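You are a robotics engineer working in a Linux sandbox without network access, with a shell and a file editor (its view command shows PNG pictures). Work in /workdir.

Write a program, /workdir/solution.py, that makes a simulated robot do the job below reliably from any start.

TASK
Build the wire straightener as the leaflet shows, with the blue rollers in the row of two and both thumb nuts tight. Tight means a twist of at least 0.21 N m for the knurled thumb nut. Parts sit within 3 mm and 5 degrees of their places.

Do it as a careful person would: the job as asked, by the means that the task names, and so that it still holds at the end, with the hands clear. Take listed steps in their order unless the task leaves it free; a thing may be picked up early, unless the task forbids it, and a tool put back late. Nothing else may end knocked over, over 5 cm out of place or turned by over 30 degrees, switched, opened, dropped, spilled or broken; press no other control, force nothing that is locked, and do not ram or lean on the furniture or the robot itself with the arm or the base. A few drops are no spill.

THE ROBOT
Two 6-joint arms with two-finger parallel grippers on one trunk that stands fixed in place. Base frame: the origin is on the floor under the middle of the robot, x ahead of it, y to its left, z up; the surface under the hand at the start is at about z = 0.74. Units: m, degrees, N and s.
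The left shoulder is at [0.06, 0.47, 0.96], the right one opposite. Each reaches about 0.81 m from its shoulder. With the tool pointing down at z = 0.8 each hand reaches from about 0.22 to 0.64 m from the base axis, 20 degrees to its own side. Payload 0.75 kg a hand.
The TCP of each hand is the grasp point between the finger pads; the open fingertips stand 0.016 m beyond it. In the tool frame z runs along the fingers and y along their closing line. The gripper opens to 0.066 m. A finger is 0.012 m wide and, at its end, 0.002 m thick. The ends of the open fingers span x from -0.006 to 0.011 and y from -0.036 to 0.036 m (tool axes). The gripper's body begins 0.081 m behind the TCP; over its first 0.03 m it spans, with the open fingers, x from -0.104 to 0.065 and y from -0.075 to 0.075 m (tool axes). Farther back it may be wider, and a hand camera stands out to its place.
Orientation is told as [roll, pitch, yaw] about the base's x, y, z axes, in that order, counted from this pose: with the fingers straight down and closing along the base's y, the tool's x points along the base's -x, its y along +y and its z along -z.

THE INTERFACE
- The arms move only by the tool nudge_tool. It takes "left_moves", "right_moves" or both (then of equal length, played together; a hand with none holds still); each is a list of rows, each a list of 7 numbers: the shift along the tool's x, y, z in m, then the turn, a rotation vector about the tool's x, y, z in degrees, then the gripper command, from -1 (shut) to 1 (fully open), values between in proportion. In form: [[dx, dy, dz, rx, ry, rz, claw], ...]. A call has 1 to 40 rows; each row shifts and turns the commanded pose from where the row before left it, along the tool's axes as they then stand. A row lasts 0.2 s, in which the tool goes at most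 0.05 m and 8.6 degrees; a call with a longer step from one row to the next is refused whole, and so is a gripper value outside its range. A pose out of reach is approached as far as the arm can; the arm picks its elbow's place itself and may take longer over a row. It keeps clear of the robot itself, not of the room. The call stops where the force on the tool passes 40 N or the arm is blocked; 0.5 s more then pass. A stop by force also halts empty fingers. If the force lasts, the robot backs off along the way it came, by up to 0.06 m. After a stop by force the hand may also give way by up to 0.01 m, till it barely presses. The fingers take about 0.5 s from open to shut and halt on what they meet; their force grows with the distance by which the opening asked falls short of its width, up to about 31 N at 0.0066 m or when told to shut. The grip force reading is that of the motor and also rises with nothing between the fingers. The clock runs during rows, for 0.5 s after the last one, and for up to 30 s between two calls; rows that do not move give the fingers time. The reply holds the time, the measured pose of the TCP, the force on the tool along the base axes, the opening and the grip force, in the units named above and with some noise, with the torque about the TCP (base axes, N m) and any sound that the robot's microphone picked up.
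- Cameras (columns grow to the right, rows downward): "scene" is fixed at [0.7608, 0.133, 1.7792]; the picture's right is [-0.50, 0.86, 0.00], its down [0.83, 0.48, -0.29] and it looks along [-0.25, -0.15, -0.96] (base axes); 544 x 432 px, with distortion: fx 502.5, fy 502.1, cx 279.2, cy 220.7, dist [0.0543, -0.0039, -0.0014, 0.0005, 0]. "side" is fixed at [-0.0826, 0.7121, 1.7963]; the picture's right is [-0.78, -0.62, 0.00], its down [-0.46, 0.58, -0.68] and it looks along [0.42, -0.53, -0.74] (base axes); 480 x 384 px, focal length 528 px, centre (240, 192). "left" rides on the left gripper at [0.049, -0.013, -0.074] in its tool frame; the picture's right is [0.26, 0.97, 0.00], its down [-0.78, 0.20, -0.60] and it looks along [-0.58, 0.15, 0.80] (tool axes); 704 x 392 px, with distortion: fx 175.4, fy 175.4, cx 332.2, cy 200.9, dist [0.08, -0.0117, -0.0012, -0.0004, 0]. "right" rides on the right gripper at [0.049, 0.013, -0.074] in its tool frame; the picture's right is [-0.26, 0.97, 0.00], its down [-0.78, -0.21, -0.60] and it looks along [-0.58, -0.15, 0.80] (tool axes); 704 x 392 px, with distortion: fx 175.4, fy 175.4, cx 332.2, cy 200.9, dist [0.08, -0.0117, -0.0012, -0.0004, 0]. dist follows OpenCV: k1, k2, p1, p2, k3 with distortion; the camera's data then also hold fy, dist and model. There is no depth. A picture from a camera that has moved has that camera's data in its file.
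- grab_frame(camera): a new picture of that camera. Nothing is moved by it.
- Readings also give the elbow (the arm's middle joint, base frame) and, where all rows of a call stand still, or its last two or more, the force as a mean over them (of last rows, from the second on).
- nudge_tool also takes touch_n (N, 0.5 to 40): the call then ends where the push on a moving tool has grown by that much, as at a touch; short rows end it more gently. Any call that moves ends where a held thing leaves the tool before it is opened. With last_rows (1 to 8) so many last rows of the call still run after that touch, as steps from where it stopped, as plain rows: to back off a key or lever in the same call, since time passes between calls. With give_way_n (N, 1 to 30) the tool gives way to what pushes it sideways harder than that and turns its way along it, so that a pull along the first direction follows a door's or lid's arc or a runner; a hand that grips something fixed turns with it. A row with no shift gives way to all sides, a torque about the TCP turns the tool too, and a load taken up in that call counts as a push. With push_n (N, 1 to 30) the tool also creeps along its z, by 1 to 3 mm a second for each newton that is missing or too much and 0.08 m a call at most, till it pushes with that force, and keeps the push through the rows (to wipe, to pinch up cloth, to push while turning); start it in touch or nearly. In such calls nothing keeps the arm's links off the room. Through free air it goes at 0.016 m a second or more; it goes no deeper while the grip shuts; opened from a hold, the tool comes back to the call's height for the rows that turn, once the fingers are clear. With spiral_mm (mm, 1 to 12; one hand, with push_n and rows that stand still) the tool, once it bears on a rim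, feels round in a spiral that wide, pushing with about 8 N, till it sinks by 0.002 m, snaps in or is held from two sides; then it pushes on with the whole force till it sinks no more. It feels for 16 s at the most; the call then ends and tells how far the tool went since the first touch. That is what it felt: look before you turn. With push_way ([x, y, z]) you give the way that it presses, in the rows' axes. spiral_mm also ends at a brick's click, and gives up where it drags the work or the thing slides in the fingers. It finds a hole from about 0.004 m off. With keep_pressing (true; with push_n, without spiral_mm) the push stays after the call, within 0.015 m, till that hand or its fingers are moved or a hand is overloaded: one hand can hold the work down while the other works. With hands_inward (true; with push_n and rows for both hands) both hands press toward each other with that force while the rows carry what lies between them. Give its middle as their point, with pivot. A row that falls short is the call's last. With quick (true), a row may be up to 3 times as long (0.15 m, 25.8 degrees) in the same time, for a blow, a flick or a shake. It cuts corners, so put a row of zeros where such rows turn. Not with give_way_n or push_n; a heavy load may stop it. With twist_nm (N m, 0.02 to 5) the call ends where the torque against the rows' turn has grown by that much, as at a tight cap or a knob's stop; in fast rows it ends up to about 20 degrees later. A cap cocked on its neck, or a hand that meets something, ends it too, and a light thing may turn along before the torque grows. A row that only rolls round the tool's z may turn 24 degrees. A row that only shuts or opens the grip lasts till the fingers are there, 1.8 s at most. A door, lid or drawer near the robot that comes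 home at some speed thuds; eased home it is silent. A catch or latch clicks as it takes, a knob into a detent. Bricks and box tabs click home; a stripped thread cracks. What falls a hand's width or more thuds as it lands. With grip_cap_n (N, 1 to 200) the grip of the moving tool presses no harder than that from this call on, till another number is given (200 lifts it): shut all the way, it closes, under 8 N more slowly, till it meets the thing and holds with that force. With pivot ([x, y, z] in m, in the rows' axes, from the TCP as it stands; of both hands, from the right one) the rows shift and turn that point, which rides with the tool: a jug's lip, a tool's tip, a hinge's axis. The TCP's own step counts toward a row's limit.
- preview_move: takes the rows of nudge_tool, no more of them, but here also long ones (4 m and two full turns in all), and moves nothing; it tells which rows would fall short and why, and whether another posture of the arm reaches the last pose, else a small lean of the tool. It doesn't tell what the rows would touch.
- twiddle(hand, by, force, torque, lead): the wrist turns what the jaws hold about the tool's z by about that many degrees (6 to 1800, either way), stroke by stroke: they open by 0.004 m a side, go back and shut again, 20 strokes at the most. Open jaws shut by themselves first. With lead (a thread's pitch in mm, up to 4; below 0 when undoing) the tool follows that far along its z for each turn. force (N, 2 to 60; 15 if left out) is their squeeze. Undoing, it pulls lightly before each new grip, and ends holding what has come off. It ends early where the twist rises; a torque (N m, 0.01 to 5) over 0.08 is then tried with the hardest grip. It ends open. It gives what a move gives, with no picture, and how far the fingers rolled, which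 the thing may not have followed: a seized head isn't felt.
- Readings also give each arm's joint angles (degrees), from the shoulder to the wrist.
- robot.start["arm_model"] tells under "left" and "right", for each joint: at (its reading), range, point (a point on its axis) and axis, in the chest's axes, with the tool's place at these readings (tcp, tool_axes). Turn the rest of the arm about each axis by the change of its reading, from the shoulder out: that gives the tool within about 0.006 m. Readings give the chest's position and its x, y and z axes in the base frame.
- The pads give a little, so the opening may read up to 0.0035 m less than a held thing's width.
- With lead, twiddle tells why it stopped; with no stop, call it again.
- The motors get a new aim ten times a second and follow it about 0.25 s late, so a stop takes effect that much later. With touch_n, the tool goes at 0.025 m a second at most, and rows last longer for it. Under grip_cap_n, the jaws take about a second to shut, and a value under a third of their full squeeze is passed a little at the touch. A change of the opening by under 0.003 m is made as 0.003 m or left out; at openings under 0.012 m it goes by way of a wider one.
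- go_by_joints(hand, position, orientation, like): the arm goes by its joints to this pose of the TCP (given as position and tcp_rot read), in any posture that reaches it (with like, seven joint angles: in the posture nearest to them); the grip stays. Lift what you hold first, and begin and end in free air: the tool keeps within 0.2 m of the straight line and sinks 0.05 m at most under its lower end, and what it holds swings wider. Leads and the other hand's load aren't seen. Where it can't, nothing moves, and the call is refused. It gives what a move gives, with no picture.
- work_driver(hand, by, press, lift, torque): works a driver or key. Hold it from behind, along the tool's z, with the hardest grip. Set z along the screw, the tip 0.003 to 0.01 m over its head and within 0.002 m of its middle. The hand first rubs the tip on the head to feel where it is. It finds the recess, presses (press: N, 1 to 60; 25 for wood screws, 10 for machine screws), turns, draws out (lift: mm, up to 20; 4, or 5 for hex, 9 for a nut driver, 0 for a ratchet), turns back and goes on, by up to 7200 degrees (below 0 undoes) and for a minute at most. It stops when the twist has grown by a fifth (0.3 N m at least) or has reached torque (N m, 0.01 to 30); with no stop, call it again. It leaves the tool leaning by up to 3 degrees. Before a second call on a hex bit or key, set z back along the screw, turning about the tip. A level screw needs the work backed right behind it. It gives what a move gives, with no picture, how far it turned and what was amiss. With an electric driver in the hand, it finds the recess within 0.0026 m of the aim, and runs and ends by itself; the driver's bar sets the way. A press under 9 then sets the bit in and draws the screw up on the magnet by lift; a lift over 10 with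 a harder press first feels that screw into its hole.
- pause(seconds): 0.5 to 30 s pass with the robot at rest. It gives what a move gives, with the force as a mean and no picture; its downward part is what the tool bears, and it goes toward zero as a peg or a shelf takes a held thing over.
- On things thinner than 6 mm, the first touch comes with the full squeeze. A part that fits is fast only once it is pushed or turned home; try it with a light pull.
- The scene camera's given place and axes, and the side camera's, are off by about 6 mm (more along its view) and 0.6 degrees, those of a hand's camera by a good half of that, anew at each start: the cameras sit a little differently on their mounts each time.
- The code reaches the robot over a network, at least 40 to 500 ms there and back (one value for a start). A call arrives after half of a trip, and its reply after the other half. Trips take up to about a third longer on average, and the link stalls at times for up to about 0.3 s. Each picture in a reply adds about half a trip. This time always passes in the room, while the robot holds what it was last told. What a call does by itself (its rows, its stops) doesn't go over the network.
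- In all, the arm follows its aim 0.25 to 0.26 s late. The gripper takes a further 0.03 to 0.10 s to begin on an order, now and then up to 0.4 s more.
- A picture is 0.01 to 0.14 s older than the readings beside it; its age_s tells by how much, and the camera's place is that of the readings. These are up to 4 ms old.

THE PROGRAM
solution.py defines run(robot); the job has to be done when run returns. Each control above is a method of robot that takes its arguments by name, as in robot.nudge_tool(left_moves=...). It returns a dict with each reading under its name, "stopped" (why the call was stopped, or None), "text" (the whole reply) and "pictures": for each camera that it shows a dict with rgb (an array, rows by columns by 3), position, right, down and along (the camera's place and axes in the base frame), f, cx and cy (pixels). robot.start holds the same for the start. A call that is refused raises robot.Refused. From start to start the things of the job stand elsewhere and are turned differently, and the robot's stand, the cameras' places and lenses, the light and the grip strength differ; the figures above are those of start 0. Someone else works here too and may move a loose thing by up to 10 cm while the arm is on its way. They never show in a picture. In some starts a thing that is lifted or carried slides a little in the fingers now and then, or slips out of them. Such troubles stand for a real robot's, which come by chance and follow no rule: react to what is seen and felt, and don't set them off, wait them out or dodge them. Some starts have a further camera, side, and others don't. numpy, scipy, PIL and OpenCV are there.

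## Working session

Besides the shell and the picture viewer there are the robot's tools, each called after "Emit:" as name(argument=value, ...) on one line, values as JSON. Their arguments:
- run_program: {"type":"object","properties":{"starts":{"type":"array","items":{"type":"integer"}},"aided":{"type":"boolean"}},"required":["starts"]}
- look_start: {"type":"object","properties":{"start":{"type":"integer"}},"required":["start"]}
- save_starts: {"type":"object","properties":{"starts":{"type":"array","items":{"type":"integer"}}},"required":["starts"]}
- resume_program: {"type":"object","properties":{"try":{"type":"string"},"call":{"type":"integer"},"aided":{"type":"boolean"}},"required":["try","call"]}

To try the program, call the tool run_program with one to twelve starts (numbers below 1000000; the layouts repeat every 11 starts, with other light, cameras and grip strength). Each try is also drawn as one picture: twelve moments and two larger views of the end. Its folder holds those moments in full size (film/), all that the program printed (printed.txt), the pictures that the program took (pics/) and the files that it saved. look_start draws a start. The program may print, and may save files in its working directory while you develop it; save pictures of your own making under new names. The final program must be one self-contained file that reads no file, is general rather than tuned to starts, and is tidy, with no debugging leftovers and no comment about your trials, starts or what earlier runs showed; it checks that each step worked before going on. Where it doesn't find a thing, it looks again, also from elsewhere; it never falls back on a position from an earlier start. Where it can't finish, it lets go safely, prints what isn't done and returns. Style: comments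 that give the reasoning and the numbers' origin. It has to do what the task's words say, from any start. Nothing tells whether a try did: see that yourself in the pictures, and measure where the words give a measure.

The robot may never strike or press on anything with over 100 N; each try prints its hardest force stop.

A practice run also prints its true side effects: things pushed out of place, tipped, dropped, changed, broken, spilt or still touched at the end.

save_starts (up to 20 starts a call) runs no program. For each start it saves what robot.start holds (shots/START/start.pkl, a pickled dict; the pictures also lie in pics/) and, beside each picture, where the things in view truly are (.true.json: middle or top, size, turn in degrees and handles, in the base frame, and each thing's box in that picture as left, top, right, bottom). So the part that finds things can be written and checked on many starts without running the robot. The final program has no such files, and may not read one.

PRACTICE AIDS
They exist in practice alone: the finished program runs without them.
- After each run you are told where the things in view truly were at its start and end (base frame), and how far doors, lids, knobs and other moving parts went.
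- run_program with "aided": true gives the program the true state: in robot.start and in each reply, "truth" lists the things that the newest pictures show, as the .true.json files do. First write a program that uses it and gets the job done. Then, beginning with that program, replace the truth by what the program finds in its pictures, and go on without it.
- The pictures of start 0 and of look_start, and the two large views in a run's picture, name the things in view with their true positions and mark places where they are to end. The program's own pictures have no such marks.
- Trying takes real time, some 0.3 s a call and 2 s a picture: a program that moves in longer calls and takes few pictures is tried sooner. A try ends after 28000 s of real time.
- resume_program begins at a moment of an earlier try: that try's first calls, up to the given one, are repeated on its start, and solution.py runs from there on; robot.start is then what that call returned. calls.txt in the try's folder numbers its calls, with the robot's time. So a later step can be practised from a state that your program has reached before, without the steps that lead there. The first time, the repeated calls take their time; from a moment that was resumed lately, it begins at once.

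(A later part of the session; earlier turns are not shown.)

```bash
cd /workdir/dev; cat src/e_*.py src/f_*.py
```

```text
# ============================================================================ moving an arm

class Miss(Exception):
    """A step failed in a way that a new look around `where`, and a new try, may mend."""

    def __init__(self, why, where):
        super().__init__(why)
        self.where = where


class Servo:
    """A Kalman filter for how far from their aim an arm's joints come to rest.

    The state: the shift and turn by which the commanded pose is off what the rows add up to, and
    for each joint a constant droop, a droop with the links' weight, and the lag of its friction.
    """
    STICKING = rad([.22, .62, .38, .05, .05, .1])       # the usual lag, from slow moves to and fro

    def __init__(self, side, q):
        self.side, self.x = side, np.r_[np.zeros(18), -self.STICKING]
        self.P = np.diag(np.r_[np.zeros(6), rad([.1, .3, .3, .1, .3, .1, 0, .1, .1, .2, .3, 0]), 0.3 * self.STICKING + rad(.03)] ** 2)
        self.restart(q, 2.5)

    def restart(self, q, doubt=1):
        """The commanded pose is unknown, but it keeps the joints at q. Gives the aim that would do so."""
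        self.x[:6], self.P[:6], self.P[:, :6], self.origin = 0, 0, 0, chain(self.side, q)[0]
        self.P[:6, :6] = doubt ** 2 * spread(0.002, 0.004, 0.25, 0.25)
        return self.aim_for(q)

    def terms(self, q, ways):
        _, _, points, axes = chain(self.side, q)
        turns = np.c_[np.cross(axes, self.origin - points), axes].T
        return np.c_[np.linalg.pinv(turns, 1e-3), np.eye(6), np.diag(gravity_torques(self.side, q)), np.diag(ways)]

    def aim_for(self, q, ways=np.zeros(6)):
        """The aim that brings the joints to q; `ways` tells for each from which side (-1 to 1)."""
        return q - self.terms(q, ways) @ self.x

    def learn(self, q, ways, error):
        H = self.terms(q, ways)
        # A joint that was not led may rest anywhere within its friction.
        noise = np.diag((rad(0.05) + 0.15 * self.STICKING + 3 * self.STICKING * (abs(ways) < 1)) ** 2)
        self.P[6:12, 6:12] += np.eye(6) * rad(0.015) ** 2
        if error @ np.linalg.solve(H @ self.P @ H.T + noise, error) > 60:
            self.P[:6, :6] += spread(0.005, 0.005, 0.7, 0.7)        # the robot has reset its command
        K = self.P @ H.T @ np.linalg.inv(H @ self.P @ H.T + noise)
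        self.x += K @ error
        self.P -= K @ H @ self.P


class Arm:
    """One arm, moved along paths of joint angles so that its posture is always the planned one."""

    def __init__(self, robot, side, cal):
        self.robot, self.side, self.cal = robot, side, cal
        self.take(robot.start)
        self.aim = self.q.copy()        # where the rows so far have left the commanded pose
        self.servo = Servo(side, self.q)
        self.claw = 1.0
        self.held = None                # the part in the fingers, told in the tool frame

    def take(self, reply):
        self.q, self.gap = read_joints(reply, self.side), reply[self.side + '_finger_gap']
        self.stopped, self.text = reply.get('stopped') or '', reply.get('text', '')

    @property
    def pose(self):
        return self.cal.tool(self.side, self.q)

    @property
    def load(self):
        return self.held.carried(*self.pose)

    @property
    def wrist(self):
        """The last joint's angle in degrees, clockwise as seen along the fingers."""
        return deg(SIGN[self.side] * self.q[5])

    def send(self, rows, **options):
        """Play the rows. Tells whether the commanded pose is where they were to leave it."""
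        for k in range(0, len(rows), 40):
            self.take(self.robot.nudge_tool(**{self.side + '_moves': rows[k:k + 40]}, **options))
            cut_short = self.stopped or 'out of reach' in self.text
            if cut_short:
                self.aim = self.servo.restart(self.q)
            if self.held and (self.gap < 0.005 or 'left the tool' in self.stopped):
                lost, self.held = self.load, None
                raise Miss(f'the {NAME[lost.kind]} slipped out of the fingers', lost.p)
            if cut_short:
                return False
        return True

    def play(self, path, touching=False):
        """Lead each joint along the path by its friction's lag, and take that lead back at the end."""
        aims = []
        for k, q in enumerate(path):
            ahead = path[min(k + 2, len(path) - 1)] - (path[k - 3] if k > 2 else self.q)
            ways = np.clip(ahead / rad(0.06), -1, 1)
            aims.append(self.servo.aim_for(q, ways))
        rows, (p0, R0) = [], chain(self.side, self.aim)[:2]
        for self.aim in aims + [aims[-1], self.servo.aim_for(path[-1])]:
            p, R = chain(self.side, self.aim)[:2]
            shift, twist = R0.T @ (p - p0), turn_of(R0.T @ R)
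            count = int(max(norm(shift) / 0.049, norm(twist) / rad(8.5))) + 1
            rows += [np.r_[shift @ turn(twist * k / count) / count, deg(twist) / count, self.claw].tolist()
                     for k in range(count)]
            p0, R0 = p, R
        done = self.send(rows)
        if done and not touching:
            self.servo.learn(path[-1], ways, self.q - path[-1])
        return done

    def roll(self, angle, step, **options):
        """Turn the last joint alone by `angle` degrees, clockwise as seen along the fingers.

        Tells whether the `twist_nm` among the options stopped it.
        """
        count = int(abs(angle) / step) + 1
        self.aim = self.aim + np.r_[np.zeros(5), SIGN[self.side] * rad(angle)]
        self.send([[0] * 5 + [float(angle / count), self.claw]] * count, **options)
        return 'torque grew' in self.stopped

    def path_to(self, p, R, step, start=None):
        p0, R0 = start or self.pose
        twist = turn_of(R @ R0.T)
        count = int(max(norm(p - p0) / step, norm(twist) / rad(6))) + 1
        return [self.cal.joints(self.side, p0 + (p - p0) * t, turn(twist * t) @ R0) for t in eased(count)]

    def line(self, p, R, step=0.02, touching=False):
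        return self.play(self.path_to(p, R, step), touching)

    def settle(self, p, R, within, tries=3):
        """Friction scatters each move by about 0.6 mm: repeat it until the pads are near enough."""
        for _ in range(tries):
            now_p, now_R = self.pose
            if norm((now_p + now_R @ PAD - p - R @ PAD) * [1, 1, 0.6]) < within:
                break
            self.line(p, R, 0.004)

    def open_to(self, gap):
        """Set the opening that the next rows ask for."""
        self.claw = float(np.clip(gap / 0.033 - 1, -1, 1))

    def grip(self, gap, **options):
        self.open_to(gap)
        self.send([[0] * 6 + [self.claw]], **options)

    def unload(self):
        """Take the strain out of the soft joints, so that the hand doesn't jump as it lets go."""
        self.play([self.q.copy()], touching=True)

    def let_go(self, gap=None):
        gap, self.held = gap or self.gap + 0.008, None
        self.unload()
        self.grip(gap)

    def look(self):
        picture = self.robot.grab_frame(camera=self.side)['pictures'][self.side]
        return View(picture, self.side, self.gap).place(self.cal)


def eased(count):
    """Fractions of a way in about `count` rows, the last of them short."""
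    return np.r_[np.arange(1, count) / count, 1 - 0.3 / count, 1] if count > 2 else np.arange(1, count + 1) / count


# ============================================================================ room for the hand

PAD = np.array([0.003, 0, 0.012])       # the middle of the pads' ends, in the tool frame
PLATFORM = Thing('platform', [-0.015, 0, 0.833])
NEAREST_X = 0.235                       # nearer than this the robot keeps a low hand off its platform


def body_points():
    """The underside and flanks of the gripper's rail, camera and camera mount."""
    blocks = [(-.03, .03, .08, -.081), (.03, .065, .03, -.081), (-.104, -.03, .028, -.081),
              (-.03, .035, .085, -.11), (-.115, .065, .03, -.125), (-.05, .05, .045, -.19)]
    return np.concatenate([lattice(np.linspace(x0, x1, 2 + int((x1 - x0) / 0.014)),
                                   np.linspace(-y, y, 2 + int(y / 0.007)), [z]).reshape(-1, 3) for x0, x1, y, z in blocks])


BODY = body_points()


@lru_cache(None)
def hand_points(gap_mm):
    """Points on the hand, and the margin that each is to keep: none at the tips, 6 mm at the body."""
    points = [BODY]
    for side in (-1, 1):
        corners = finger(gap_mm / 1000, side)
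        for a, b, count in zip(corners, corners[1:], (6, 5, 4, 3)):
            rings = a + (b - a) * np.arange(count)[:, None, None] / count
            points += [(rings[:, :2] * (1 - t) + rings[:, 2:] * t).reshape(-1, 3) for t in np.linspace(0, 1, 4)]
    points = np.concatenate(points)
    return points, np.clip((0.01 - points[:, 2]) * 0.066, 0, 0.006)


def clearances(poses, gap, things, held=None):
    """The hand's least distance from the table and from each thing, over all the tool poses."""
    points, margins = hand_points(round(gap * 1000))
    if held:
        skin = held.world(held.shape.skin[::3])
        points, margins = np.r_[points, skin], np.r_[margins, np.zeros(len(skin))]
    X = np.concatenate([points @ R.T + p for p, R in poses])
    margins = np.tile(margins, len(poses))
    least = [(X[:, 2] - margins).min() - TABLE]
    for thing in things:
        low, high = thing.bounds
        near = ((X > low - 0.02) & (X < high + 0.02)).all(1)
        least.append((thing.distance(X[near]) - margins[near]).min(initial=0.02) if near.any() else 0.02)
    return np.array(least)


def reach_cost(side, p, R, rise=0.07):
    """The cost of the arm's posture at that pose and `rise` above it; inf where it can't be had."""
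    if p[0] < NEAREST_X or R[2, 2] > -0.4:
        return np.inf
    q = joints_for(side, p, R)
    room = min(leeway(q), leeway(joints_for(side, p + rise * EZ, R)))
    return np.inf if room < 2 else max(0, 1 - room / 22) ** 2 + 0.1 * q[3] ** 2 + 0.05 * q[5] ** 2


Stance = namedtuple('Stance', 'cost spin p R', defaults=(np.inf, None, None, None))
ANY_SPIN = rad(np.arange(0, 360, 15))


def stance(side, hold, part, gap, things, spins=None, carrying=False):
    """The best tool pose from which `hold` has the part where it is, coming straight down.

    `spins` are the turns about the part's axis that make no difference.
    """
    options, tips = [], np.concatenate([finger(gap, s)[0] for s in (-1, 1)])
    for spin in spins if spins is not None else [0] if part.kind == 'plate' else ANY_SPIN:
        R = part.R @ rz(spin) @ hold.R.T
        p = part.p - R @ hold.p
        if R[2, 2] < -0.4 and abs(R[2, 1]) < 0.55:
            # Take a low part a little higher rather than put the fingertips into what it lies on.
            floor = TABLE if part.kind == 'plate' else max(part.foot, TABLE)
            lift = 0 if carrying else max(0, floor + 0.001 - (tips @ R[2] + p[2]).min())
            cost = reach_cost(side, p, R, min(0.07, 0.85 - p[2])) + (lift / 0.004) ** 2 + 6 * R[2, 1] ** 2
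            if lift < 0.0035 and cost < np.inf:
                options.append(Stance(cost, spin, p + lift * EZ, R))
    best = Stance()
    things = [thing for thing in things if norm(thing.p - part.p) < thing.shape.radius + 0.25]
    for option in sorted(options):
        if option.cost > best.cost:
            break
        room = clearances([(option.p + z * EZ, option.R) for z in (0, 0.012, 0.03)], gap, things)
        cost = option.cost + 2 * (np.maximum(1 - room / 0.007, 0) ** 2).sum() if room.min() > 0 else np.inf
        if cost < best.cost:
            best = option._replace(cost=cost)
    return best


# ============================================================================ ways to hold a part

# The diameter where the pads go, how far above the part's middle that is, and its length.
GRIP = {'axle': (0.012, 0.0065, 0.045), 'bush': (0.016, 0.003, 0.02), 'white': (0.036, -0.001, 0.016),
        'blue': (0.036, -0.001, 0.016), 'nut': (0.028, -0.001, 0.015), 'plate': (0.052, 0.0015, None),
        'post': (0.015, 0.012, None)}
# A part let go at up to this tilt falls back on its foot: about half the angle at which it topples.
RIGHTS_ITSELF = {'axle': 2, 'bush': 26, 'white': 40, 'blue': 40, 'nut': 20, 'plate': 2}


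def across(kind, slant, along=0.0, spin=0.0, skew=0.0):
    """The part between the pads, its axis `slant` degrees off the fingers; above 0 the camera is low.

    With a `skew` it is not square to the pads, and turns as they close.
    """
    R = ry(rad(slant)) @ rx(rad(skew)) @ TOOL_DOWN
    height = GRIP[kind][1] + 0.002 * (kind == 'axle' and abs(slant) > 100)      # keep off the collar
    height -= 0.0015 * (kind == 'plate' and skew != 0)                          # the higher finger has to catch it too
    # A nut has to lie near the axis of the wrist that turns it.
    p = PAD * [0.4 if kind == 'nut' else 1, 1, 1] - R[:, 2] * height + R[:, 0] * along
    return Thing(kind, p, R @ rz(spin))


@lru_cache(None)
def holds(kind, skewed):
    """The ways to take a part. The skewed ones let the hand lean out farther, toward a far one."""
    if kind == 'plate':
        return [across(kind, slant, along, spin, skew) for slant in (0, 12, 24, -12) for along in (0, 0.015, -0.015, 0.03, -0.03)
                for spin in (0, np.pi) for skew in ((5, -5, 10, -10) if skewed else (0,))]
    slants = (0, 12, 24, 36, 48, 63, 75, 90, 105, 115, 125, 135, 145, -20, -36, -47, -60, -75, -90, -105, -115, -125, -135, -145)
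    if skewed:
        return [across(kind, slant, skew=skew) for slant in slants if abs(slant) > 40 for skew in (20, -20, 40, -40)]
    return [across(kind, slant) for slant in slants] + [Thing(kind, PAD, rx(rad(a))) for a in (90, -90)]


def by_its_ends(hold):
    return abs(hold.R[1, 2]) > 0.7


def width_of(hold):
    return GRIP[hold.kind][2 if by_its_ends(hold) else 0]


def skew_of(hold):
    return 0 if by_its_ends(hold) else abs(deg(np.arcsin(hold.R[1, 2])))


def opening_for(hold):
    """5 mm of room on each side, and more for a part that lies askew."""
    return width_of(hold) + 0.01 + 0.0004 * skew_of(hold) * (hold.kind != 'plate')


def slant_of(hold):
    return deg(np.arctan2(-hold.R[0, 2], -hold.R[2, 2]))


def head_up(hold):
    """A roller has no foot: count that face as its top which is turned to the wrist."""
    return hold.flipped() if hold.kind in SYMMETRIC and hold.R[2, 2] > 0 else hold


def tilt_left(hold):
    """By how many degrees the held part stays off upright when the hand leans as far as the table lets it."""
    limits = (-47, 63) if hold.kind == 'axle' else (-36, 52)        # the axle is held higher up
    return 90 if by_its_ends(hold) else slant_of(hold) - np.clip(slant_of(hold), *limits)


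def stands_up(hold, slack=0):
    return abs(tilt_left(hold)) <= RIGHTS_ITSELF[hold.kind] + slack


def detour_cost(hold):
    """The cost of putting the part down, standing or else lying, to take it anew."""
    if stands_up(hold):
        return 6 + 2 * (tilt_left(hold) / RIGHTS_ITSELF[hold.kind]) ** 2
    return 14 + 2 * by_its_ends(hold) + abs(abs(slant_of(hold)) - 90) / 45 if abs(slant_of(hold)) > 55 or by_its_ends(hold) else np.inf


def squeezed(hold):
    """The hold once the pads have centred the part and turned it to fit between them."""
    axis = hold.R[:, 1 if hold.kind == 'plate' else 2]
    fitting = axis * [0, 1, 0] if hold.kind == 'plate' or by_its_ends(hold) else axis * [1, 0, 1]
    return head_up(hold.at(hold.p * [1, 0, 1], turn_onto(axis, unit(fitting)) @ hold.R))


# ============================================================================ towing the base

# Pulled by a post, the base follows like a trailer. Its friction alone would give a wheelbase of
# 0.14 m; the grip on the post stiffens that to about 0.19 m.
WHEELBASE = 0.19


def towed(back, ways):
    """The direction from the pulled post to the other one, at each point of each way."""
    rear, backs = ways[:, 0] + WHEELBASE * back, []
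    for point in ways.transpose(1, 0, 2):
        backs.append(unit(rear - point))
        rear = point + WHEELBASE * backs[-1]
    return np.stack(backs, 1)


def awkwardness(middle, axis):
    """Three measures of a base's place: all 0 where the right hand reaches its posts upright, the
    left one its holes at a slight lean, and it is off the robot's platform; above 1 that is in doubt."""
    def farthest(side, half):
        return np.maximum(*[norm((middle + s * half * axis - SHOULDER[side])[..., :2], axis=-1) for s in (-1, 1)])

    return np.maximum([(farthest('right', 0.094) - 0.54) / 0.038, (farthest('left', 0.056) - 0.62) / 0.08,
                       (0.29 - middle[..., 0] + 0.094 * abs(axis[..., 0])) / 0.035], 0)
```

```bash
cd /workdir/dev; cat src/g_*.py
```

```text
# ============================================================================ the job

COUNT = {'blue': 2, 'bush': 5, 'nut': 2, 'white': 3, 'axle': 5}     # the easiest to tell apart come first
CRUISE = 0.815                          # the lowest point of hand and load in travel: over the posts and nuts


class Trouble(Exception):
    """A step can't be done."""


class Workplace:
    """The two arms and what is known of the table."""

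    def __init__(self, robot):
        self.robot, self.cal = robot, Calibration()
        self.arms = {side: Arm(robot, side, self.cal) for side in SIGN}
        self.fixtures = [PLATFORM]      # things to keep off
        self.loose = []                 # parts on the table and trays
        self.fitted = []                # parts on the base, told in its frame
        self.fetched = dict.fromkeys(NAME, False)       # the kinds that have been in the fingers
        self.false_finds = {kind: [] for kind in COUNT}

    @property
    def base(self):
        return self.cal.mark('base')

    @property
    def posts(self):
        return [Thing('post', p) for p in self.base.world(POSTS)]

    @property
    def trays(self):
        return [self.cal.mark(side) for side in SIGN]

    @property
    def built(self):
        base = self.base
        return [part.carried(base.p, base.R) for part in self.fitted]

    @property
    def covered(self):
        return any(part.kind == 'plate' for part in self.fitted)

    def things(self, but=None):
        return [thing for thing in self.fixtures + self.trays + [self.base] + self.built + self.loose if thing is not but]

    def hiding(self, p, but=None):
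        """The things near p that may hide something there."""
        return [thing for thing in self.things(but) if thing not in self.fixtures[:2] and thing.distance(p) < 0.06]

    # ------------------------------------------------------------------------ travel

    def cruising(self, arm, q):
        """The joint angles q, raised if need be to the cruising height."""
        p, R = self.cal.tool(arm.side, q)
        low = TABLE + clearances([(p, R)], arm.gap, [], arm.held)[0]
        return q if low >= CRUISE else self.cal.joints(arm.side, p + (CRUISE - low) * EZ, R)

    def travel(self, arm, p, R):
        """Straight up, across by the joints, and straight down to the pose."""
        for other in self.arms.values():
            if other is not arm:
                self.park(other)
        self.go(arm, self.cal.joints(arm.side, p, R))

    def park(self, arm):
        q = joints_for(arm.side, np.array([0.28, -0.47 * SIGN[arm.side], 0.99]), tool_axes(0, 0))
        if abs(arm.q - q).max() > 0.2:
            self.go(arm, q)

    def go(self, arm, goal):
        for _ in range(3):
            arm.play(self.route(arm, goal))
            if abs(arm.q - goal).max() < rad(2.5):
                return
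        raise Miss('the arm did not get there', self.cal.tool(arm.side, goal)[0])

    def route(self, arm, goal):
        def leg(a, b, step):
            poses = [chain(arm.side, a + (b - a) * t)[:2] for t in np.linspace(0, 1, 7)]
            rows = max(max(norm(p1 - p0) / step, norm(turn_of(R0.T @ R1)) / rad(7.5))
                       for (p0, R0), (p1, R1) in zip(poses, poses[1:]))
            return [a + (b - a) * t for t in eased(int(6 * rows) + 1)] if rows > 0.01 else []

        def vertical(a, b):
            (p0, R), (p1, _) = self.cal.tool(arm.side, a), self.cal.tool(arm.side, b)
            count = int(norm(p1 - p0) / 0.02 + 0.9)
            return [self.cal.joints(arm.side, p0 + (p1 - p0) * t, R) for t in eased(count)]

        start, end = self.cruising(arm, arm.q), self.cruising(arm, goal)
        middle, routes = (start + end) / 2, []
        # The way across bulges outward; where that meets something, draw the arm in and up on the way.
        for drawn_in in rad([0, 8, 16, 28]):
            bend = drawn_in * np.array([0, -1, 0.6, 0, 0.4, 0])
            across = leg(start, middle + bend, 0.042) + leg(middle + bend, end, 0.042) if drawn_in else leg(start, end, 0.042)
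            across = [self.cruising(arm, q) for q in across]
            poses = [self.cal.tool(arm.side, q) for q in across[1:-2]]
            room = clearances(poses, arm.gap, self.fixtures, arm.held).min() if poses else 1
            routes.append((room, across))
            if room > 0.012:
                break
        across = max(routes, key=lambda route: route[0])[1]
        return vertical(arm.q, start) + across + vertical(end, goal) or [goal]

    # ------------------------------------------------------------------------ looking

    def viewpoint(self, side, target, distance, way=0, lean=0, roll=0):
        """A free tool pose whose camera has the target ahead along the fingers, nearest to the angles asked."""
        options = []
        for more_lean, more_way in lattice([0, 8, 16, 24, 32, 40, -10], [0, -20, 20, -45, 45]).reshape(-1, 2):
            R = tool_axes(bearing(side, target) + rad(way + more_way), rad(lean + more_lean), rad(roll))
            p = target - R @ (MOUNT[side][0] + distance * EZ)
            options.append((reach_cost(side, p, R, 0) + (more_lean / 25) ** 2 + (more_way / 50) ** 2, p, R))
        for cost, p, R in sorted(options, key=lambda option: option[0]):
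            if cost < np.inf and clearances([(p, R)], 0.066, self.things(), self.arms[side].held).min() > 0.015:
                return p, R
        return None

    def look_at(self, arm, target, distance, *angles):
        for farther in (0, 0.03, 0.07):
            pose = self.viewpoint(arm.side, target, distance + farther, *angles)
            if pose:
                self.travel(arm, *pose)
                return arm.look()
        return None

    def sight(self, view, name, either_way=False):
        """Fit a landmark in the view and learn from it. Gives it as this view has it, or None."""
        held, fits = self.arms[view.side].held, []
        J, prior = self.cal.sighting(view.place(self.cal), name)
        for _ in range(1 + either_way):
            self.cal.half_turn(name, either_way)
            mark = self.cal.mark(name)
            others = self.loose + self.built + ([held.carried(*view.tool)] if held else [])
            fits.append((*locate(mark, [view], prior, [thing for thing in others if mark.distance(thing.p) < 0.08]), mark))
        x, posterior, met, shown, mark = max(fits, key=lambda fit: fit[2])
        self.cal.half_turn(name, mark is not fits[-1][-1])
        self.note('sight', name, met, shown, x @ np.linalg.solve(prior, x), x[:3] * 1e3)
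        if met < 25 or met < 0.35 * shown or x @ np.linalg.solve(prior, x) > 40:
            return None
        seen = mark.nudged(x).inside(view.p, view.R)
        self.cal.update(J, prior, x, posterior)
        view.place(self.cal)
        return seen.carried(view.p, view.R)

    def note(self, *words):
        pass

    # ------------------------------------------------------------------------ surveying

    def overhead_views(self):
        """Sets of views of the whole table: by each fixed camera with the arms out of its way, then by the hands."""
        for arm in self.arms.values():
            self.park(arm)
        for camera in ('scene', 'side'):
            if camera in self.robot.start['pictures']:
                yield [View(self.robot.grab_frame(camera=camera)['pictures'][camera])]
        yield [view for arm in self.arms.values() for view in self.sweep(arm, 0.26)]

    def overview(self):
        """Find the large things. Where one is there, its finder scores 0.7 to 0.9."""
        for views in self.overhead_views():
            leaflet = find_leaflet(views)
            trays = [find_tray(views, side, [leaflet]) for side in SIGN]
            base, plate = find_base(views, trays, [leaflet]), find_plate(views, [leaflet])
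            self.note('overview', *[thing.score for thing in (leaflet, base, plate, *trays)])
            if all(thing.score > 0.5 for thing in (leaflet, base, plate, *trays)):
                self.fixtures, self.loose = [PLATFORM, leaflet] + find_cloth(views, [leaflet]), [plate]
                for name, mark in zip(self.cal.MARKS, [base] + trays):
                    self.cal.set_mark(name, mark, 0.012, 2)
                return
        raise Trouble('the base, the plate, the trays and the leaflet were not all found')

    def survey(self):
        """Calibrate both hands on the base, and find all the parts from close by."""
        for _ in range(3):
            self.overview()
            rough = self.base
            if len(self.calibrate(self.arms['right'])) > 2:
                break
        else:
            raise Trouble('the hand camera did not find the base')
        # A fixed camera's error is much the same for all that it showed.
        shift = np.r_[self.base.p - rough.p, 0, 0, 0]
        self.fixtures[1:] = [thing.nudged(shift) for thing in self.fixtures[1:]]
        for side in SIGN:
            self.cal.set_mark(side, self.cal.mark(side).nudged(shift), 0.005, 1.5)
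        self.add_plate(self.loose.pop().nudged(shift))
        views = {'right': self.sweep(self.arms['right'])}
        views['left'] = self.calibrate(self.arms['left']) + self.sweep(self.arms['left'])
        self.review(views)

    def review(self, views):
        leaflet = find_leaflet([view.place(self.cal) for side in SIGN for view in views[side]])
        if leaflet.score > 0.6:
            self.fixtures = [PLATFORM, leaflet] + (find_cloth(views['right'], [leaflet]) or self.fixtures[2:])
        for side in SIGN:
            self.recognise(views[side], TOP[..., 1] * SIGN[side] < 0.03, COUNT)

    def find_base_again(self):
        """Find the base from overhead and then from close by; once the red plate is on it, by that."""
        for views in self.overhead_views():
            hiding = self.fixtures[1:2]
            rough = find_plate(views, hiding, DECK + 0.03) if self.covered else find_base(views, self.trays, hiding)
            self.note('base', rough.score, rough.p * 1e3, deg(azimuth(rough.R[:, 0])))
            if rough.score > 0.3 and self.covered:
                rough = self.measure_plate(rough.raised(DECK + SEATS['plate'][0] - rough.p[2]))
            if rough and rough.score > 0.3:
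                self.cal.set_mark('base', rough, *((0.003, 1) if self.covered else (0.012, 2)))
                nearer = self.nearest_arm(rough.p)
                if len(self.calibrate(nearer)) > 2:
                    self.calibrate(next(arm for arm in self.arms.values() if arm is not nearer))
                    return
        raise Trouble('the base was not found')

    def measure_plate(self, rough):
        """The plate as two close views have it, or None if they don't bear it out."""
        views = self.look_from(self.nearest_arm(rough.p), rough.p, 0.18, (0, 20, 0), (30, 35, 40))
        # On its battens it lies level and at a known height; after a fall it may lie anyhow.
        for first in (spread(0.008, 0.001, 0.3, 2), spread(0.012, 0.012, 4, 3), spread(0.015, 0.02, 12, 5)) if views else ():
            plate = rough
            for prior in (first, spread(0.002, 0.002, 1, 1)):
                plate = right_way_round(plate.nudged(locate(plate, views, prior)[0]), views)
            plate.score, plate.sure = sum(quality(plate, views)), True
            self.note('plate', plate.p * 1e3, deg(plate.tilt), plate.score)
            if plate.score > 1.5:
                return plate
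        return None

    def add_plate(self, rough):
        plate = self.measure_plate(rough)
        self.loose += [plate] if plate else []
        return plate

    def nearest_arm(self, p):
        return self.arms['left' if p[1] > -0.02 else 'right']

    def look_from(self, arm, target, distance, *angles):
        views = [self.look_at(arm, target, distance, *each) for each in angles]
        return [view for view in views if view]

    def calibrate(self, arm):
        """Views of the base from well different angles tell the joints' errors apart."""
        views = []
        for angles in ((0, 15, 0), (25, 25, 60), (-30, 30, 50), (-25, 15, -55), (30, 35, -50)):
            view = self.look_at(arm, self.base.p, 0.2, *angles)
            if view and self.sight(view, 'base', either_way=not views and not self.covered):
                views.append(view)
        return views

    def sweep(self, arm, distance=0.21, shift=0.0):
        """Pictures of the arm's half of the table, each place from three or four sides."""
        views, s = [], -SIGN[arm.side]
        for k, y in enumerate((0.03, 0.17, 0.31, 0.45)):
            for x in (0.36, 0.5, 0.64)[::1 if k % 2 else -1]:
                target = np.array([x - shift, s * (y - shift) - 0.02, TABLE])
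                view = self.look_at(arm, target, distance)
                if view:
                    views.append(view)
                    if self.cal.mark(arm.side).distance(target) < 0.08:
                        self.sight(view, arm.side)
        return views

    def levels(self, kind, p, margin=0.015):
        """The heights on which a part near p may stand; an axle also in a tray's hole."""
        inner = max(min(np.array(thing.shape.boxes[0][:2]) - abs(thing.own(p)[:2])) for thing in self.trays + [self.base])
        tops = [part.bounds[1][2] for part in self.built if part.kind != 'axle' and part.distance(np.r_[p[:2], part.p[2]]) < margin]
        return [level for level, may in ((TABLE, inner < margin), (DECK, inner > -margin), (max(tops, default=0), tops),
                                         (DECK - 0.012, kind == 'axle' and inner > 0.005 and not self.base.near(np.r_[p[:2], DECK][None], 0.003)[0])) if may]

    def misfit(self, part):
        """By how much, beyond 2.5 mm, the part would hover, lean on nothing or be sunk into something."""
        hover = min(abs(part.foot - level) for level in self.levels(part.kind, part.p, 0.003 if part.upright else 0.02))
        caught = max(overlap(part, thing) for thing in self.posts + self.built)
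        if part.kind == 'axle' and part.upright:
            return max(max(hover, caught + 0.002) - 0.0025, 0)
        solids = self.trays + [self.base, self.fixtures[1]]
        sunk = max(caught, *[overlap(part, thing) for thing in solids])
        tilt = deg(part.tilt) if part.kind not in SYMMETRIC else 90 - abs(90 - deg(part.tilt))
        if min(abs(tilt - resting) for resting in RESTING[part.kind]) > 12:
            sunk = max(sunk, min(0.008, *[-overlap(part, thing) for thing in solids + self.loose + self.built]))
        # Caught between the fitted parts, it may lodge at any height.
        return max(max(min(hover, -caught), sunk) - 0.0025, 0)

    def recognise(self, views, region, kinds):
        """Add the parts that the views show in that region of TOP to the loose ones."""
        leaflet = self.fixtures[1]
        ahead = (TOP - leaflet.p) @ unit(leaflet.R[:, 0] * [1, 1, 0])
        region = region & (abs(TOP[..., 1]) < 0.57) & ((ahead < -0.006) | (abs(leaflet.own(TOP)[..., 1]) > 0.215))
        for cloth in self.fixtures[2:]:
            region[cloth.near(TOP + 0.745 * EZ, 0.001)] = False
        for view in views:
            view.place(self.cal).blanks = self.fixtures[1:] + self.posts
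        heights = [0.748, 0.757, 0.768] + [0.792] * bool(self.fitted)       # on the table, leaning, on a tray, on the assembly
        for kind in kinds:
            # The base has the colour of axles and white rollers: there, try all places if one is lacking.
            on_base = region & self.base.near(TOP + DECK * EZ, 0.003) & (kind in ('axle', 'white'))
            for seed in seeds(kind, views, region & ~on_base, heights)[:2 * COUNT[kind] + 3]:
                self.consider(kind, seed, views)
            for seed in TOP[::7, ::7][on_base[::7, ::7]] if kind in self.lacking() and self.fetched[kind] else ():
                self.consider(kind, seed, views)
            # No more of a kind can be loose than are left to fit: the weakest finds are the false ones.
            found = sorted((part for part in self.loose if part.kind == kind), key=lambda part: -part.score)
            spare = found[self.left_to_fit(kind):]
            self.loose = [part for part in self.loose if part not in spare]

    def consider(self, kind, seed, views):
        taken = [part for part in self.loose + self.built if part.score > 1.1 or part.kind in (kind, 'plate')]
        if any(part.distance(seed + z * EZ) < 0.004 for part in taken for z in (0.748, 0.766)):
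            return
        others = [thing for thing in self.hiding(seed + DECK * EZ) if thing not in self.loose or thing.score > 1.1]
        levels = self.levels(kind, seed)
        near = best_views(seed + max(DECK, *levels) * EZ, views, others)
        if not near:
            return
        part = identify(kind, seed, near, levels, self.misfit, others)
        part.score -= 0.2 * any(norm(part.p - p) < 0.015 for p in self.false_finds[kind])
        rivals = [other for other in self.loose if other.kind != 'plate' and overlap(part, other) > 0.004]
        good = part.score > 0.7 and all(part.score > other.score for other in rivals)
        if self.misfit(part) == 0:
            part = part.resting_on(min(self.levels(kind, part.p, 0.02), key=lambda level: abs(level - part.foot))).scored(part.score)
        part.sure = part.upright and part.score > 1.1
        self.note('part', kind, good, part.p * 1e3, deg(part.tilt), part.score)
        if good:
            self.loose = [other for other in self.loose if other not in rivals] + [part]

    def left_to_fit(self, kind):
        return COUNT[kind] - sum(part.kind == kind for part in self.fitted)

    def lacking(self):
        return [kind for kind in COUNT if sum(part.kind == kind for part in self.loose) < self.left_to_fit(kind)]

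    def seen_again(self, part, views):
        """The part as the views have it, near where it was, with its score."""
        others = self.hiding(part.p, but=part)
        for view in views:
            view.blanks = self.fixtures[1:]
        if part.kind == 'plate':
            prior = spread(0.003, 0.0015, 0.5, 1.5)
        else:
            prior = spread(0.004, 0.0007, 0.3, 0.3) if part.upright else spread(0.004, 0.001, 3, 7)
        seen = part.nudged(locate(part, views, prior, others)[0])
        seen.score, seen.sure = credit(seen, views, others), part.sure
        self.note('again', part.kind, seen.p * 1e3, (seen.p - part.p) * 1e3, deg(seen.tilt), *quality(seen, views, others))
        return seen

    def look_around(self, p, radius):
        """Bring what is known within `radius` of p up to date, from several sides."""
        arm, p = self.nearest_arm(p), np.r_[p[:2], 0.752]
        arm.open_to(0.066)
        if radius < 0.05:
            views = self.look_from(arm, p, 0.14, (-35, 30, -40), (0, 8, 0), (35, 30, 40))
        else:
            spots = [p] + list(p + 0.6 * radius * heading(np.arange(6) * np.pi / 3))
            views = [view for spot in spots for view in self.look_from(arm, np.r_[max(spot[0], 0.26), spot[1:]], 0.18, ())]
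        for part in [part for part in self.loose if norm((part.p - p)[:2]) < radius]:
            near = best_views(part.p, views, self.hiding(part.p, but=part))
            if near and self.seen_again(part, near).score < 0.85:
                self.loose.remove(part)
        known = list(self.loose)
        if views:
            self.recognise(views, norm((TOP - p)[..., :2], axis=2) < radius, self.lacking())
        for part in self.loose:
            part.sure |= part not in known and (radius < 0.05 or part.score > 1.2)

    def search(self, kind):
        """Go over the whole table for parts of that kind, from other places each time."""
        if kind == 'plate':
            for views in self.overhead_views():
                if self.add_plate(find_plate(views, self.fixtures[1:2])):
                    return
        for distance, shift in ((0.2, 0.07), (0.17, 0.035), (0.24, 0.1)) if kind != 'plate' else ():
            for side in list(SIGN)[::1 if kind in ('axle', 'bush') else -1]:
                self.arms[side].open_to(0.066)
                self.recognise(self.sweep(self.arms[side], distance, shift), TOP[..., 1] * SIGN[side] < 0.06, self.lacking())
                if any(part.kind == kind for part in self.loose):
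                    return
        raise Trouble(f'no further {NAME[kind]} was found')
```

```bash
cd /workdir/dev; sed -n 1,300p src/h_*.py
```

```text
# ============================================================================ taking up and putting down

Plan = namedtuple('Plan', 'cost side hold part stance direct', defaults=(np.inf,) + (None,) * 5)
WIDE = 0.042                            # the opening round a post or nut: 7 mm to each side of the knurl
SPARE_ROOM = {'left': np.array([0.34, 0.22, TABLE]), 'right': np.array([0.34, -0.26, TABLE])}


class Handler(Workplace):
    """Takes parts up, puts them aside and tows the base."""

    def seat_stance(self, side, hold, seat, things):
        if by_its_ends(hold) or abs(slant_of(hold)) > (4 if hold.kind == 'nut' else 66):
            return Stance()
        # Should the fingertips come down on the rollers first, the plate drops the last bit by itself.
        return stance(side, hold, seat.raised(0.005 if hold.kind == 'plate' else 0.002), width_of(hold) + 0.006, things, carrying=True)

    def plan(self, parts, seat=None, ignoring=()):
        """The cheapest way to take one of the parts, for that seat or else to put it aside."""
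        kind, best = parts[0].kind, Plan()
        things = [thing for thing in self.things() if thing not in ignoring]
        at_seat = [thing for thing in things if [thing] != parts]
        for skewed in (False, True):
            # Of the turned parts, only one that lies on its side can swing round between the fingers.
            these = [part for part in parts if not skewed or kind == 'plate' or abs(part.R[2, 2]) < 0.4]
            options = []
            for side, hold in itertools.product(SIGN, holds(kind, skewed) if these and best.cost == np.inf else ()):
                then = squeezed(hold)
                direct = self.seat_stance(side, then, seat, at_seat).cost if seat and not (skewed and kind == 'plate') else np.inf
                # Held far from its middle, the plate would sag in the fingers.
                unsafe = (skew_of(hold) / 4) ** 2 + (norm(hold.p - PAD) / 0.02) ** 2 if kind == 'plate' else (skew_of(hold) / 20) ** 2
                onward = min(direct, detour_cost(then))
                options.append((onward + unsafe + (slant_of(then) / 90) ** 2, side, hold, onward == direct))
            for onward, side, hold, direct in sorted(options, key=lambda option: option[0]):
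                for part in these if onward < best.cost else ():
                    pose = stance(side, hold, part, opening_for(hold), [thing for thing in things if thing is not part])
                    if onward + pose.cost < best.cost:
                        best = Plan(onward + pose.cost, side, hold, part, pose, direct)
        return best

    def doubt(self, part):
        """Forget the part and look closely at where it was."""
        self.loose.remove(part)
        if part.kind == 'plate':
            self.add_plate(part)
            return
        self.look_around(part.p, 0.03)
        if not any(norm(other.p - part.p) < 0.03 for other in self.loose if other.kind == part.kind):
            self.false_finds[part.kind].append(part.p)
            if part.sure:               # it was there, so it has been moved
                self.look_around(part.p, 0.13)

    def take(self, parts, seat=None):
        """Take one of the parts up and give the plan for that; None if a closer look came first."""
        plan = self.plan(parts, seat)
        part = plan.part or min(parts, key=lambda part: part.sure)
        self.note('plan', part.kind, part.p * 1e3, deg(part.tilt), part.sure, plan.cost, plan.side, plan.hold and slant_of(plan.hold), plan.direct)
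        if not part.sure:
            return self.doubt(part)
        if not plan.part:
            return self.make_room(parts)
        arm, opening = self.arms[plan.side], opening_for(plan.hold)
        arm.open_to(opening)
        self.travel(arm, plan.stance.p + 0.035 * EZ, plan.stance.R)
        # Seen from the posture of the grasp, the errors of the arm's model all but cancel.
        seen = self.seen_again(part, [arm.look()])
        if seen.score < 0.75:
            return self.doubt(part)
        self.loose[self.loose.index(part)] = seen
        pose = stance(arm.side, plan.hold, seen, opening, self.things(but=seen), [plan.stance.spin])
        if pose.cost == np.inf or norm(seen.p - part.p) > 0.008:
            return None
        over = pose.p + 0.023 * EZ
        arm.play(arm.path_to(over, pose.R, 0.01) + arm.path_to(pose.p, pose.R, 0.007, (over, pose.R)))
        arm.settle(pose.p, pose.R, 0.0012, 4)
        hold = seen.inside(*arm.pose)
        arm.grip(0)
        self.note('gripped', arm.gap * 1e3, (hold.p - plan.hold.p) * 1e3)
        if not -0.0045 < arm.gap - width_of(plan.hold) < 0.007:
            arm.grip(opening)
            seen.sure = False
            raise Miss(f'the fingers missed the {NAME[part.kind]}', seen.p)
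        arm.held, self.fetched[part.kind] = squeezed(hold), True
        self.loose.remove(seen)
        return plan

    def make_room(self, parts):
        """None of the parts can be taken: put aside the nearest neighbour that is in the way and can be."""
        others = [other for other in self.loose if other not in parts and other.kind != 'plate']
        near = sorted(others, key=lambda other: min(norm(other.p - part.p) for part in parts))[:4]
        for group in [[other] for other in near] + [near]:
            if self.plan(parts, ignoring=group).part:
                for other in group:
                    if self.plan([other]).part:
                        return self.clear_away(other)
        for part in parts:
            part.sure = False
        raise Miss(f'the {NAME[parts[0].kind]} is out of reach', parts[0].p)

    def clear_away(self, part, keep_off=()):
        plan = self.take([part])
        if plan:
            self.put_aside(self.arms[plan.side], keep_off)

    def free_spots(self, side, keep_off):
        """Places on the bare table near the arm, the roomiest first."""
        spots = SPARE_ROOM[side] + lattice(np.arange(-0.06, 0.061, 0.03), np.arange(-0.18, 0.181, 0.03), [0.01]).reshape(-1, 3)
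        room = np.min([thing.distance(spots) for thing in self.things() + list(keep_off)], 0)
        return spots[np.argsort(0.15 * norm(spots - SPARE_ROOM[side], axis=1) - np.minimum(room, 0.07))]

    def put_down_options(self, side, hold, spot):
        """The cost and tool pose of each way to put the part down there, and how it will then rest."""
        things, gap = self.things(), width_of(hold) + 0.008
        if stands_up(hold, slack=4):
            part = Thing(hold.kind, spot, rz(np.pi / 2)).resting_on(TABLE)
            righted = hold.at(hold.p, ry(-rad(tilt_left(hold)) * (hold.kind != 'axle')) @ hold.R)
            pose = stance(side, righted, part.raised(0.009 if hold.kind == 'plate' else 0.003), gap, things, carrying=True)
            yield pose.cost, pose, part
        elif hold.kind != 'plate':
            for way in rad(np.arange(0, 360, 20)):
                part = Thing(hold.kind, spot, rz(way) @ ry(rad(RESTING[hold.kind][1]))).resting_on(TABLE)
                pose = stance(side, hold, part.raised(0.003), gap, things, carrying=True)
                # Lay it so that it can be stood up from the next hold.
                onward = [detour_cost(head_up(then)) + stance(side, then, part, opening_for(then), things).cost
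                          for then in holds(hold.kind, False) if pose.cost < np.inf and stands_up(head_up(then))]
                yield pose.cost + min(onward + [20]), pose, part

    def put_aside(self, arm, keep_off=()):
        for spot in self.free_spots(arm.side, keep_off):
            cost, pose, part = min(self.put_down_options(arm.side, arm.held, spot), key=lambda option: option[0])
            if cost < np.inf and all(max(overlap(part, thing), overlap(thing, part)) < -0.005 for thing in self.things()):
                break
        else:
            raise Trouble(f'there is no room to put the {NAME[arm.held.kind]} down')
        self.travel(arm, pose.p + 0.025 * EZ, pose.R)
        self.check_hold(arm, arm.look())
        p = pose.p + EZ * (TABLE - arm.held.carried(pose.p, pose.R).foot)
        arm.line(p, pose.R, 0.006, touching=True)
        if arm.load.foot > TABLE + 0.001:
            arm.line(p - 0.001 * EZ, pose.R, 0.003, touching=True)
        part = part.at(np.r_[arm.load.p[:2], part.p[2]], part.R)
        self.note('aside', part.kind, part.p * 1e3, deg(arm.load.tilt), (arm.load.foot - TABLE) * 1e3)
        part.sure = part.kind != 'plate'
        arm.let_go()
        self.loose.append(part)
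        arm.line(p + 0.04 * EZ, pose.R, 0.01)

    def check_hold(self, arm, view):
        """Measure how the part sits in the fingers, as it may have swung or slid down. Tells whether that is clear."""
        axes = np.kron(np.eye(2), view.tool[1])
        usual = axes @ np.diag(np.r_[0.0015, 0.0006, 0.001, rad([0.7, 2, 0.7])] ** 2) @ axes.T
        slid = usual + spread(0, 0.003, 0, 0)
        load, fits = arm.held.carried(*view.tool), []
        # One picture hardly tells nearer from smaller, so a rarer cause has to fit better by a margin.
        for slide, prior, margin in [(0, usual, 0), (0, 9 * usual, 0.08)] + [(z, slid, 0.06) for z in (0.005, 0.01, 0.015)]:
            seen = load.raised(-slide)
            x = locate(seen, [view], prior)[0]
            edges = quality(seen.nudged(x), [view])[0]
            fits.append((edges - margin - 0.008 * min(x @ np.linalg.solve(prior, x), 15), edges, seen.nudged(x)))
            if fits[0][0] > 0.65:
                break
        _, edges, seen = max(fits, key=lambda fit: fit[0])
        hold = seen.inside(*view.tool)
        self.note('hold', edges, (hold.p - arm.held.p) * 1e3, deg(turn_of(hold.R @ arm.held.R.T)))
        if edges < 0.33:
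            return False
        shift, arm.held = norm(hold.p - arm.held.p), hold
        # How far it has slid doesn't show from within 25 degrees of straight above.
        return shift < 0.005 or unit(view.p - seen.p)[2] < 0.9

    # ------------------------------------------------------------------------ towing

    def plan_tow(self):
        """The best way to pull the base by one of its posts to where both hands can work on it."""
        base, options = self.base, []
        goals = lattice(np.arange(0.285, 0.48, 0.015), np.arange(-0.2, 0.08, 0.015), [DECK]).reshape(-1, 1, 1, 3)
        t, bows = np.linspace(0, 1, 17)[:, None], np.linspace(-1.2, 1.2, 7)[:, None, None]
        for end, post in enumerate(self.posts):
            chord = goals - post.p
            ways = (post.p + t * chord + t * (1 - t) * bows * np.cross(EZ, chord)).reshape(-1, len(t), 3)
            backs, steps = towed(unit(base.p - post.p), ways), np.diff(ways, axis=1)
            pushed = (unit(steps) * backs[:, 1:]).sum(2).max(1)         # a pushed trailer jackknifes
            costs = 4 * (awkwardness(ways[:, -1] + 0.094 * backs[:, -1], backs[:, -1]) ** 2).sum(0)
            costs += 3 * norm(steps, axis=2).sum(1)
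            bent = 1 - (unit(steps[:, 0]) * unit(steps[:, -1])).sum(1)
            costs += np.where((pushed > 0.35) | (ways[..., 0].min(1) < 0.28), np.inf, bent / 2)
            options += [(costs[k], end, ways[k], backs[k]) for k in np.argsort(costs)[:150] if costs[k] < np.inf]
        outline, best = base.shape.skin[base.shape.skin[:, 2] == 0][::5] - 0.005 * EZ, (np.inf,)
        parts = [part for part in self.loose if part.kind != 'plate']
        for cost, end, way, backs in sorted(options, key=lambda option: option[0]):
            if cost > best[0]:
                break
            poses = [base.at(p + 0.094 * back, rz(azimuth(back) + np.pi * end)) for p, back in zip(way[::2], backs[::2])]
            # What lies close by at the start is in the way only if the base comes closer still.
            swept = np.array([pose.world(outline) for pose in poses])
            for thing in self.trays + self.fixtures[1:2]:
                gaps = thing.distance(swept).min(1)
                cost += (max(min(gaps[0], 0.012) - gaps.min(), 0) / 0.008) ** 2
            gaps = np.array([pose.distance(np.reshape([np.r_[part.p[:2], 0.75] for part in parts], (-1, 3))) for pose in poses])
            in_the_way = [part for part, gap in zip(parts, gaps.T) if gap.min() < min(gap[0] - 0.004, part.shape.radius + 0.012)]
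            cost += 1.2 * len(in_the_way)
            # With the plate on, the handle is what stands out of it: the stud or its nut.
            post = Thing('post', way[0] + 0.027 * self.covered * EZ, rz(azimuth(way[len(way) // 2] - way[0])))
            for side, slant in itertools.product(SIGN, (0, 15, 28)) if cost < best[0] else ():
                # The pads' faces take the pull, so the fingers close along it.
                pose = stance(side, across('post', slant), post, WIDE, self.things(), rad([90, 70, 110, -90, -70, -110]))
                if pose.cost < np.inf:
                    # The shoulder stalls where the pull has a lever of about 0.6 m round it.
                    lever = abs(np.cross(way[1:] - SHOULDER[side], unit(np.diff(way, axis=0)))[:, 2]).max()
                    total = cost + pose.cost / 2 + reach_cost(side, pose.p + way[-1] - way[0], pose.R) + (max(lever - 0.4, 0) / 0.12) ** 2
                    if total < best[0]:
                        best = total, self.arms[side], pose, way, poses, in_the_way
        if best[0] == np.inf:
            raise Trouble('the base cannot be brought within reach')
        self.note('tow', best[0], best[1].side, best[3][0] * 1e3, best[3][-1] * 1e3, best[4][-1].p * 1e3, deg(azimuth(best[4][-1].R[:, 0])), awkwardness(best[4][-1].p, best[4][-1].R[:, 0]), [part.kind for part in best[5]])
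        return best[1:]

    def tow(self, arm, pose, way):
        arm.open_to(WIDE)
        self.travel(arm, pose.p + 0.05 * EZ, pose.R)
        base = self.sight(arm.look(), 'base')
        if not base:
            return
        error = min(base.world(POSTS) - way[0], key=norm)
        points = pose.p + way - way[0] + error * np.linspace(1, 0, len(way))[:, None]
        arm.line(points[0], pose.R, 0.012)
        arm.grip(0)
        # Under the base's drag the soft joints trail by several degrees: lead them by what they trail.
        lead, aim = np.zeros(6), arm.q
        for point in np.r_[points[1:], points[-1:]]:
            goal = self.cal.joints(arm.side, point, pose.R)
            p, R = chain(arm.side, goal + lead)[:2]
            last, aim = aim, joints_for(arm.side, np.maximum(p, [NEAREST_X, -1, 0]), R)
            if arm.gap < 0.003 or not arm.play([(last + aim) / 2, aim], touching=True):
                break
            lead = aim - goal + 0.6 * (goal - arm.q)
            self.note('towing', (arm.pose[0] - point) * 1e3, deg(lead), arm.gap * 1e3)
        arm.let_go(WIDE)

    def bring_base_near(self):
        """Where it starts, neither hand can stand upright over both posts, as turning a nut needs."""
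        arm, pose, way, poses, in_the_way = self.plan_tow()
        if in_the_way:
            return self.clear_away(in_the_way[0], poses)
        self.tow(arm, pose, way)
        self.find_base_again()


# ============================================================================ building

# The height of each part's middle over the base's top, and the heights over that seat at which
# its bore or pin meets a rim on the way down.
SEATS = {'axle': (0.0105, (0.012,)), 'bush': (0.014, (0.029, 0.02)), 'white': (0.015, (0.026, 0.017)),
         'blue': (0.015, (0.026, 0.017)), 'plate': (0.0275, (0.0175, 0.009)), 'nut': (0.038, (0.011,))}
UNDER = {'axle': (), 'bush': ('axle',), 'white': ('bush',), 'blue': ('bush',), 'plate': ('white', 'blue'), 'nut': ()}
# The leaflet's steps.
STEPS = [('axle', HOLES), ('bush', HOLES), ('white', HOLES[:3]), ('blue', HOLES[3:]), ('plate', np.zeros((1, 3))), ('nut', POSTS)]
# Side steps for feeling a part onto its place: a sunflower pattern out to 4.5 mm along the camera's
# line of sight, where a picture tells least, and to 2.5 mm across it.
SIDE_STEPS = np.sqrt(np.arange(16))[:, None] * heading(np.pi + 2.4 * np.arange(-1, 15)) * [0.00115, 0.00065, 0]
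SWING = 140                             # degrees to each side that the wrist rolls when it turns a nut
PITCH = 0.00125                         # of the M8 studs
TESTED = 0.23                           # N m: a tenth over the twist asked for; the pads slip from about 0.25 on


class Builder(Handler):
    """Goes through the leaflet's steps."""

    def __init__(self, robot):
        super().__init__(robot)
        self.to_tighten = []            # the fitted nuts that have yet to pass a twist test
        self.tested = []                # those that have passed one, and need no more running down
        self.to_look_at = []            # spots where something went wrong
        self.to_check = []              # seats that may not be as they are thought to be

    def open_places(self):
        """The places of the first unfinished step, the farthest from the hand first so that it never reaches over a part."""
        for kind, spots in STEPS:
            done = [part.p for part in self.fitted if part.kind == kind]
            places = [Thing(kind, spot + SEATS[kind][0] * EZ) for spot in spots if all(norm((p - spot)[:2]) > 0.01 for p in done)]
            if places:
                shoulder = SHOULDER['left' if kind in ('axle', 'bush') else 'right']
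                return sorted(places, key=lambda place: -norm(self.base.world(place.p) - shoulder))
        return []

    def build(self):
        most, idle = 0, 0
        while self.open_places() or self.to_tighten:
            self.note('checkpoint')
            try:
                self.next_move()
            except Miss as miss:
                self.note('MISS', miss, miss.where * 1e3)
                self.to_look_at.append(miss.where)
            most, idle = max(most, len(self.fitted)), 0 if len(self.fitted) > most else idle + 1
            if idle > 30:
                raise Trouble('30 moves in a row brought no further part into its place')

    def next_move(self):
        laden = [arm for arm in self.arms.values() if arm.held]
        if laden:
```

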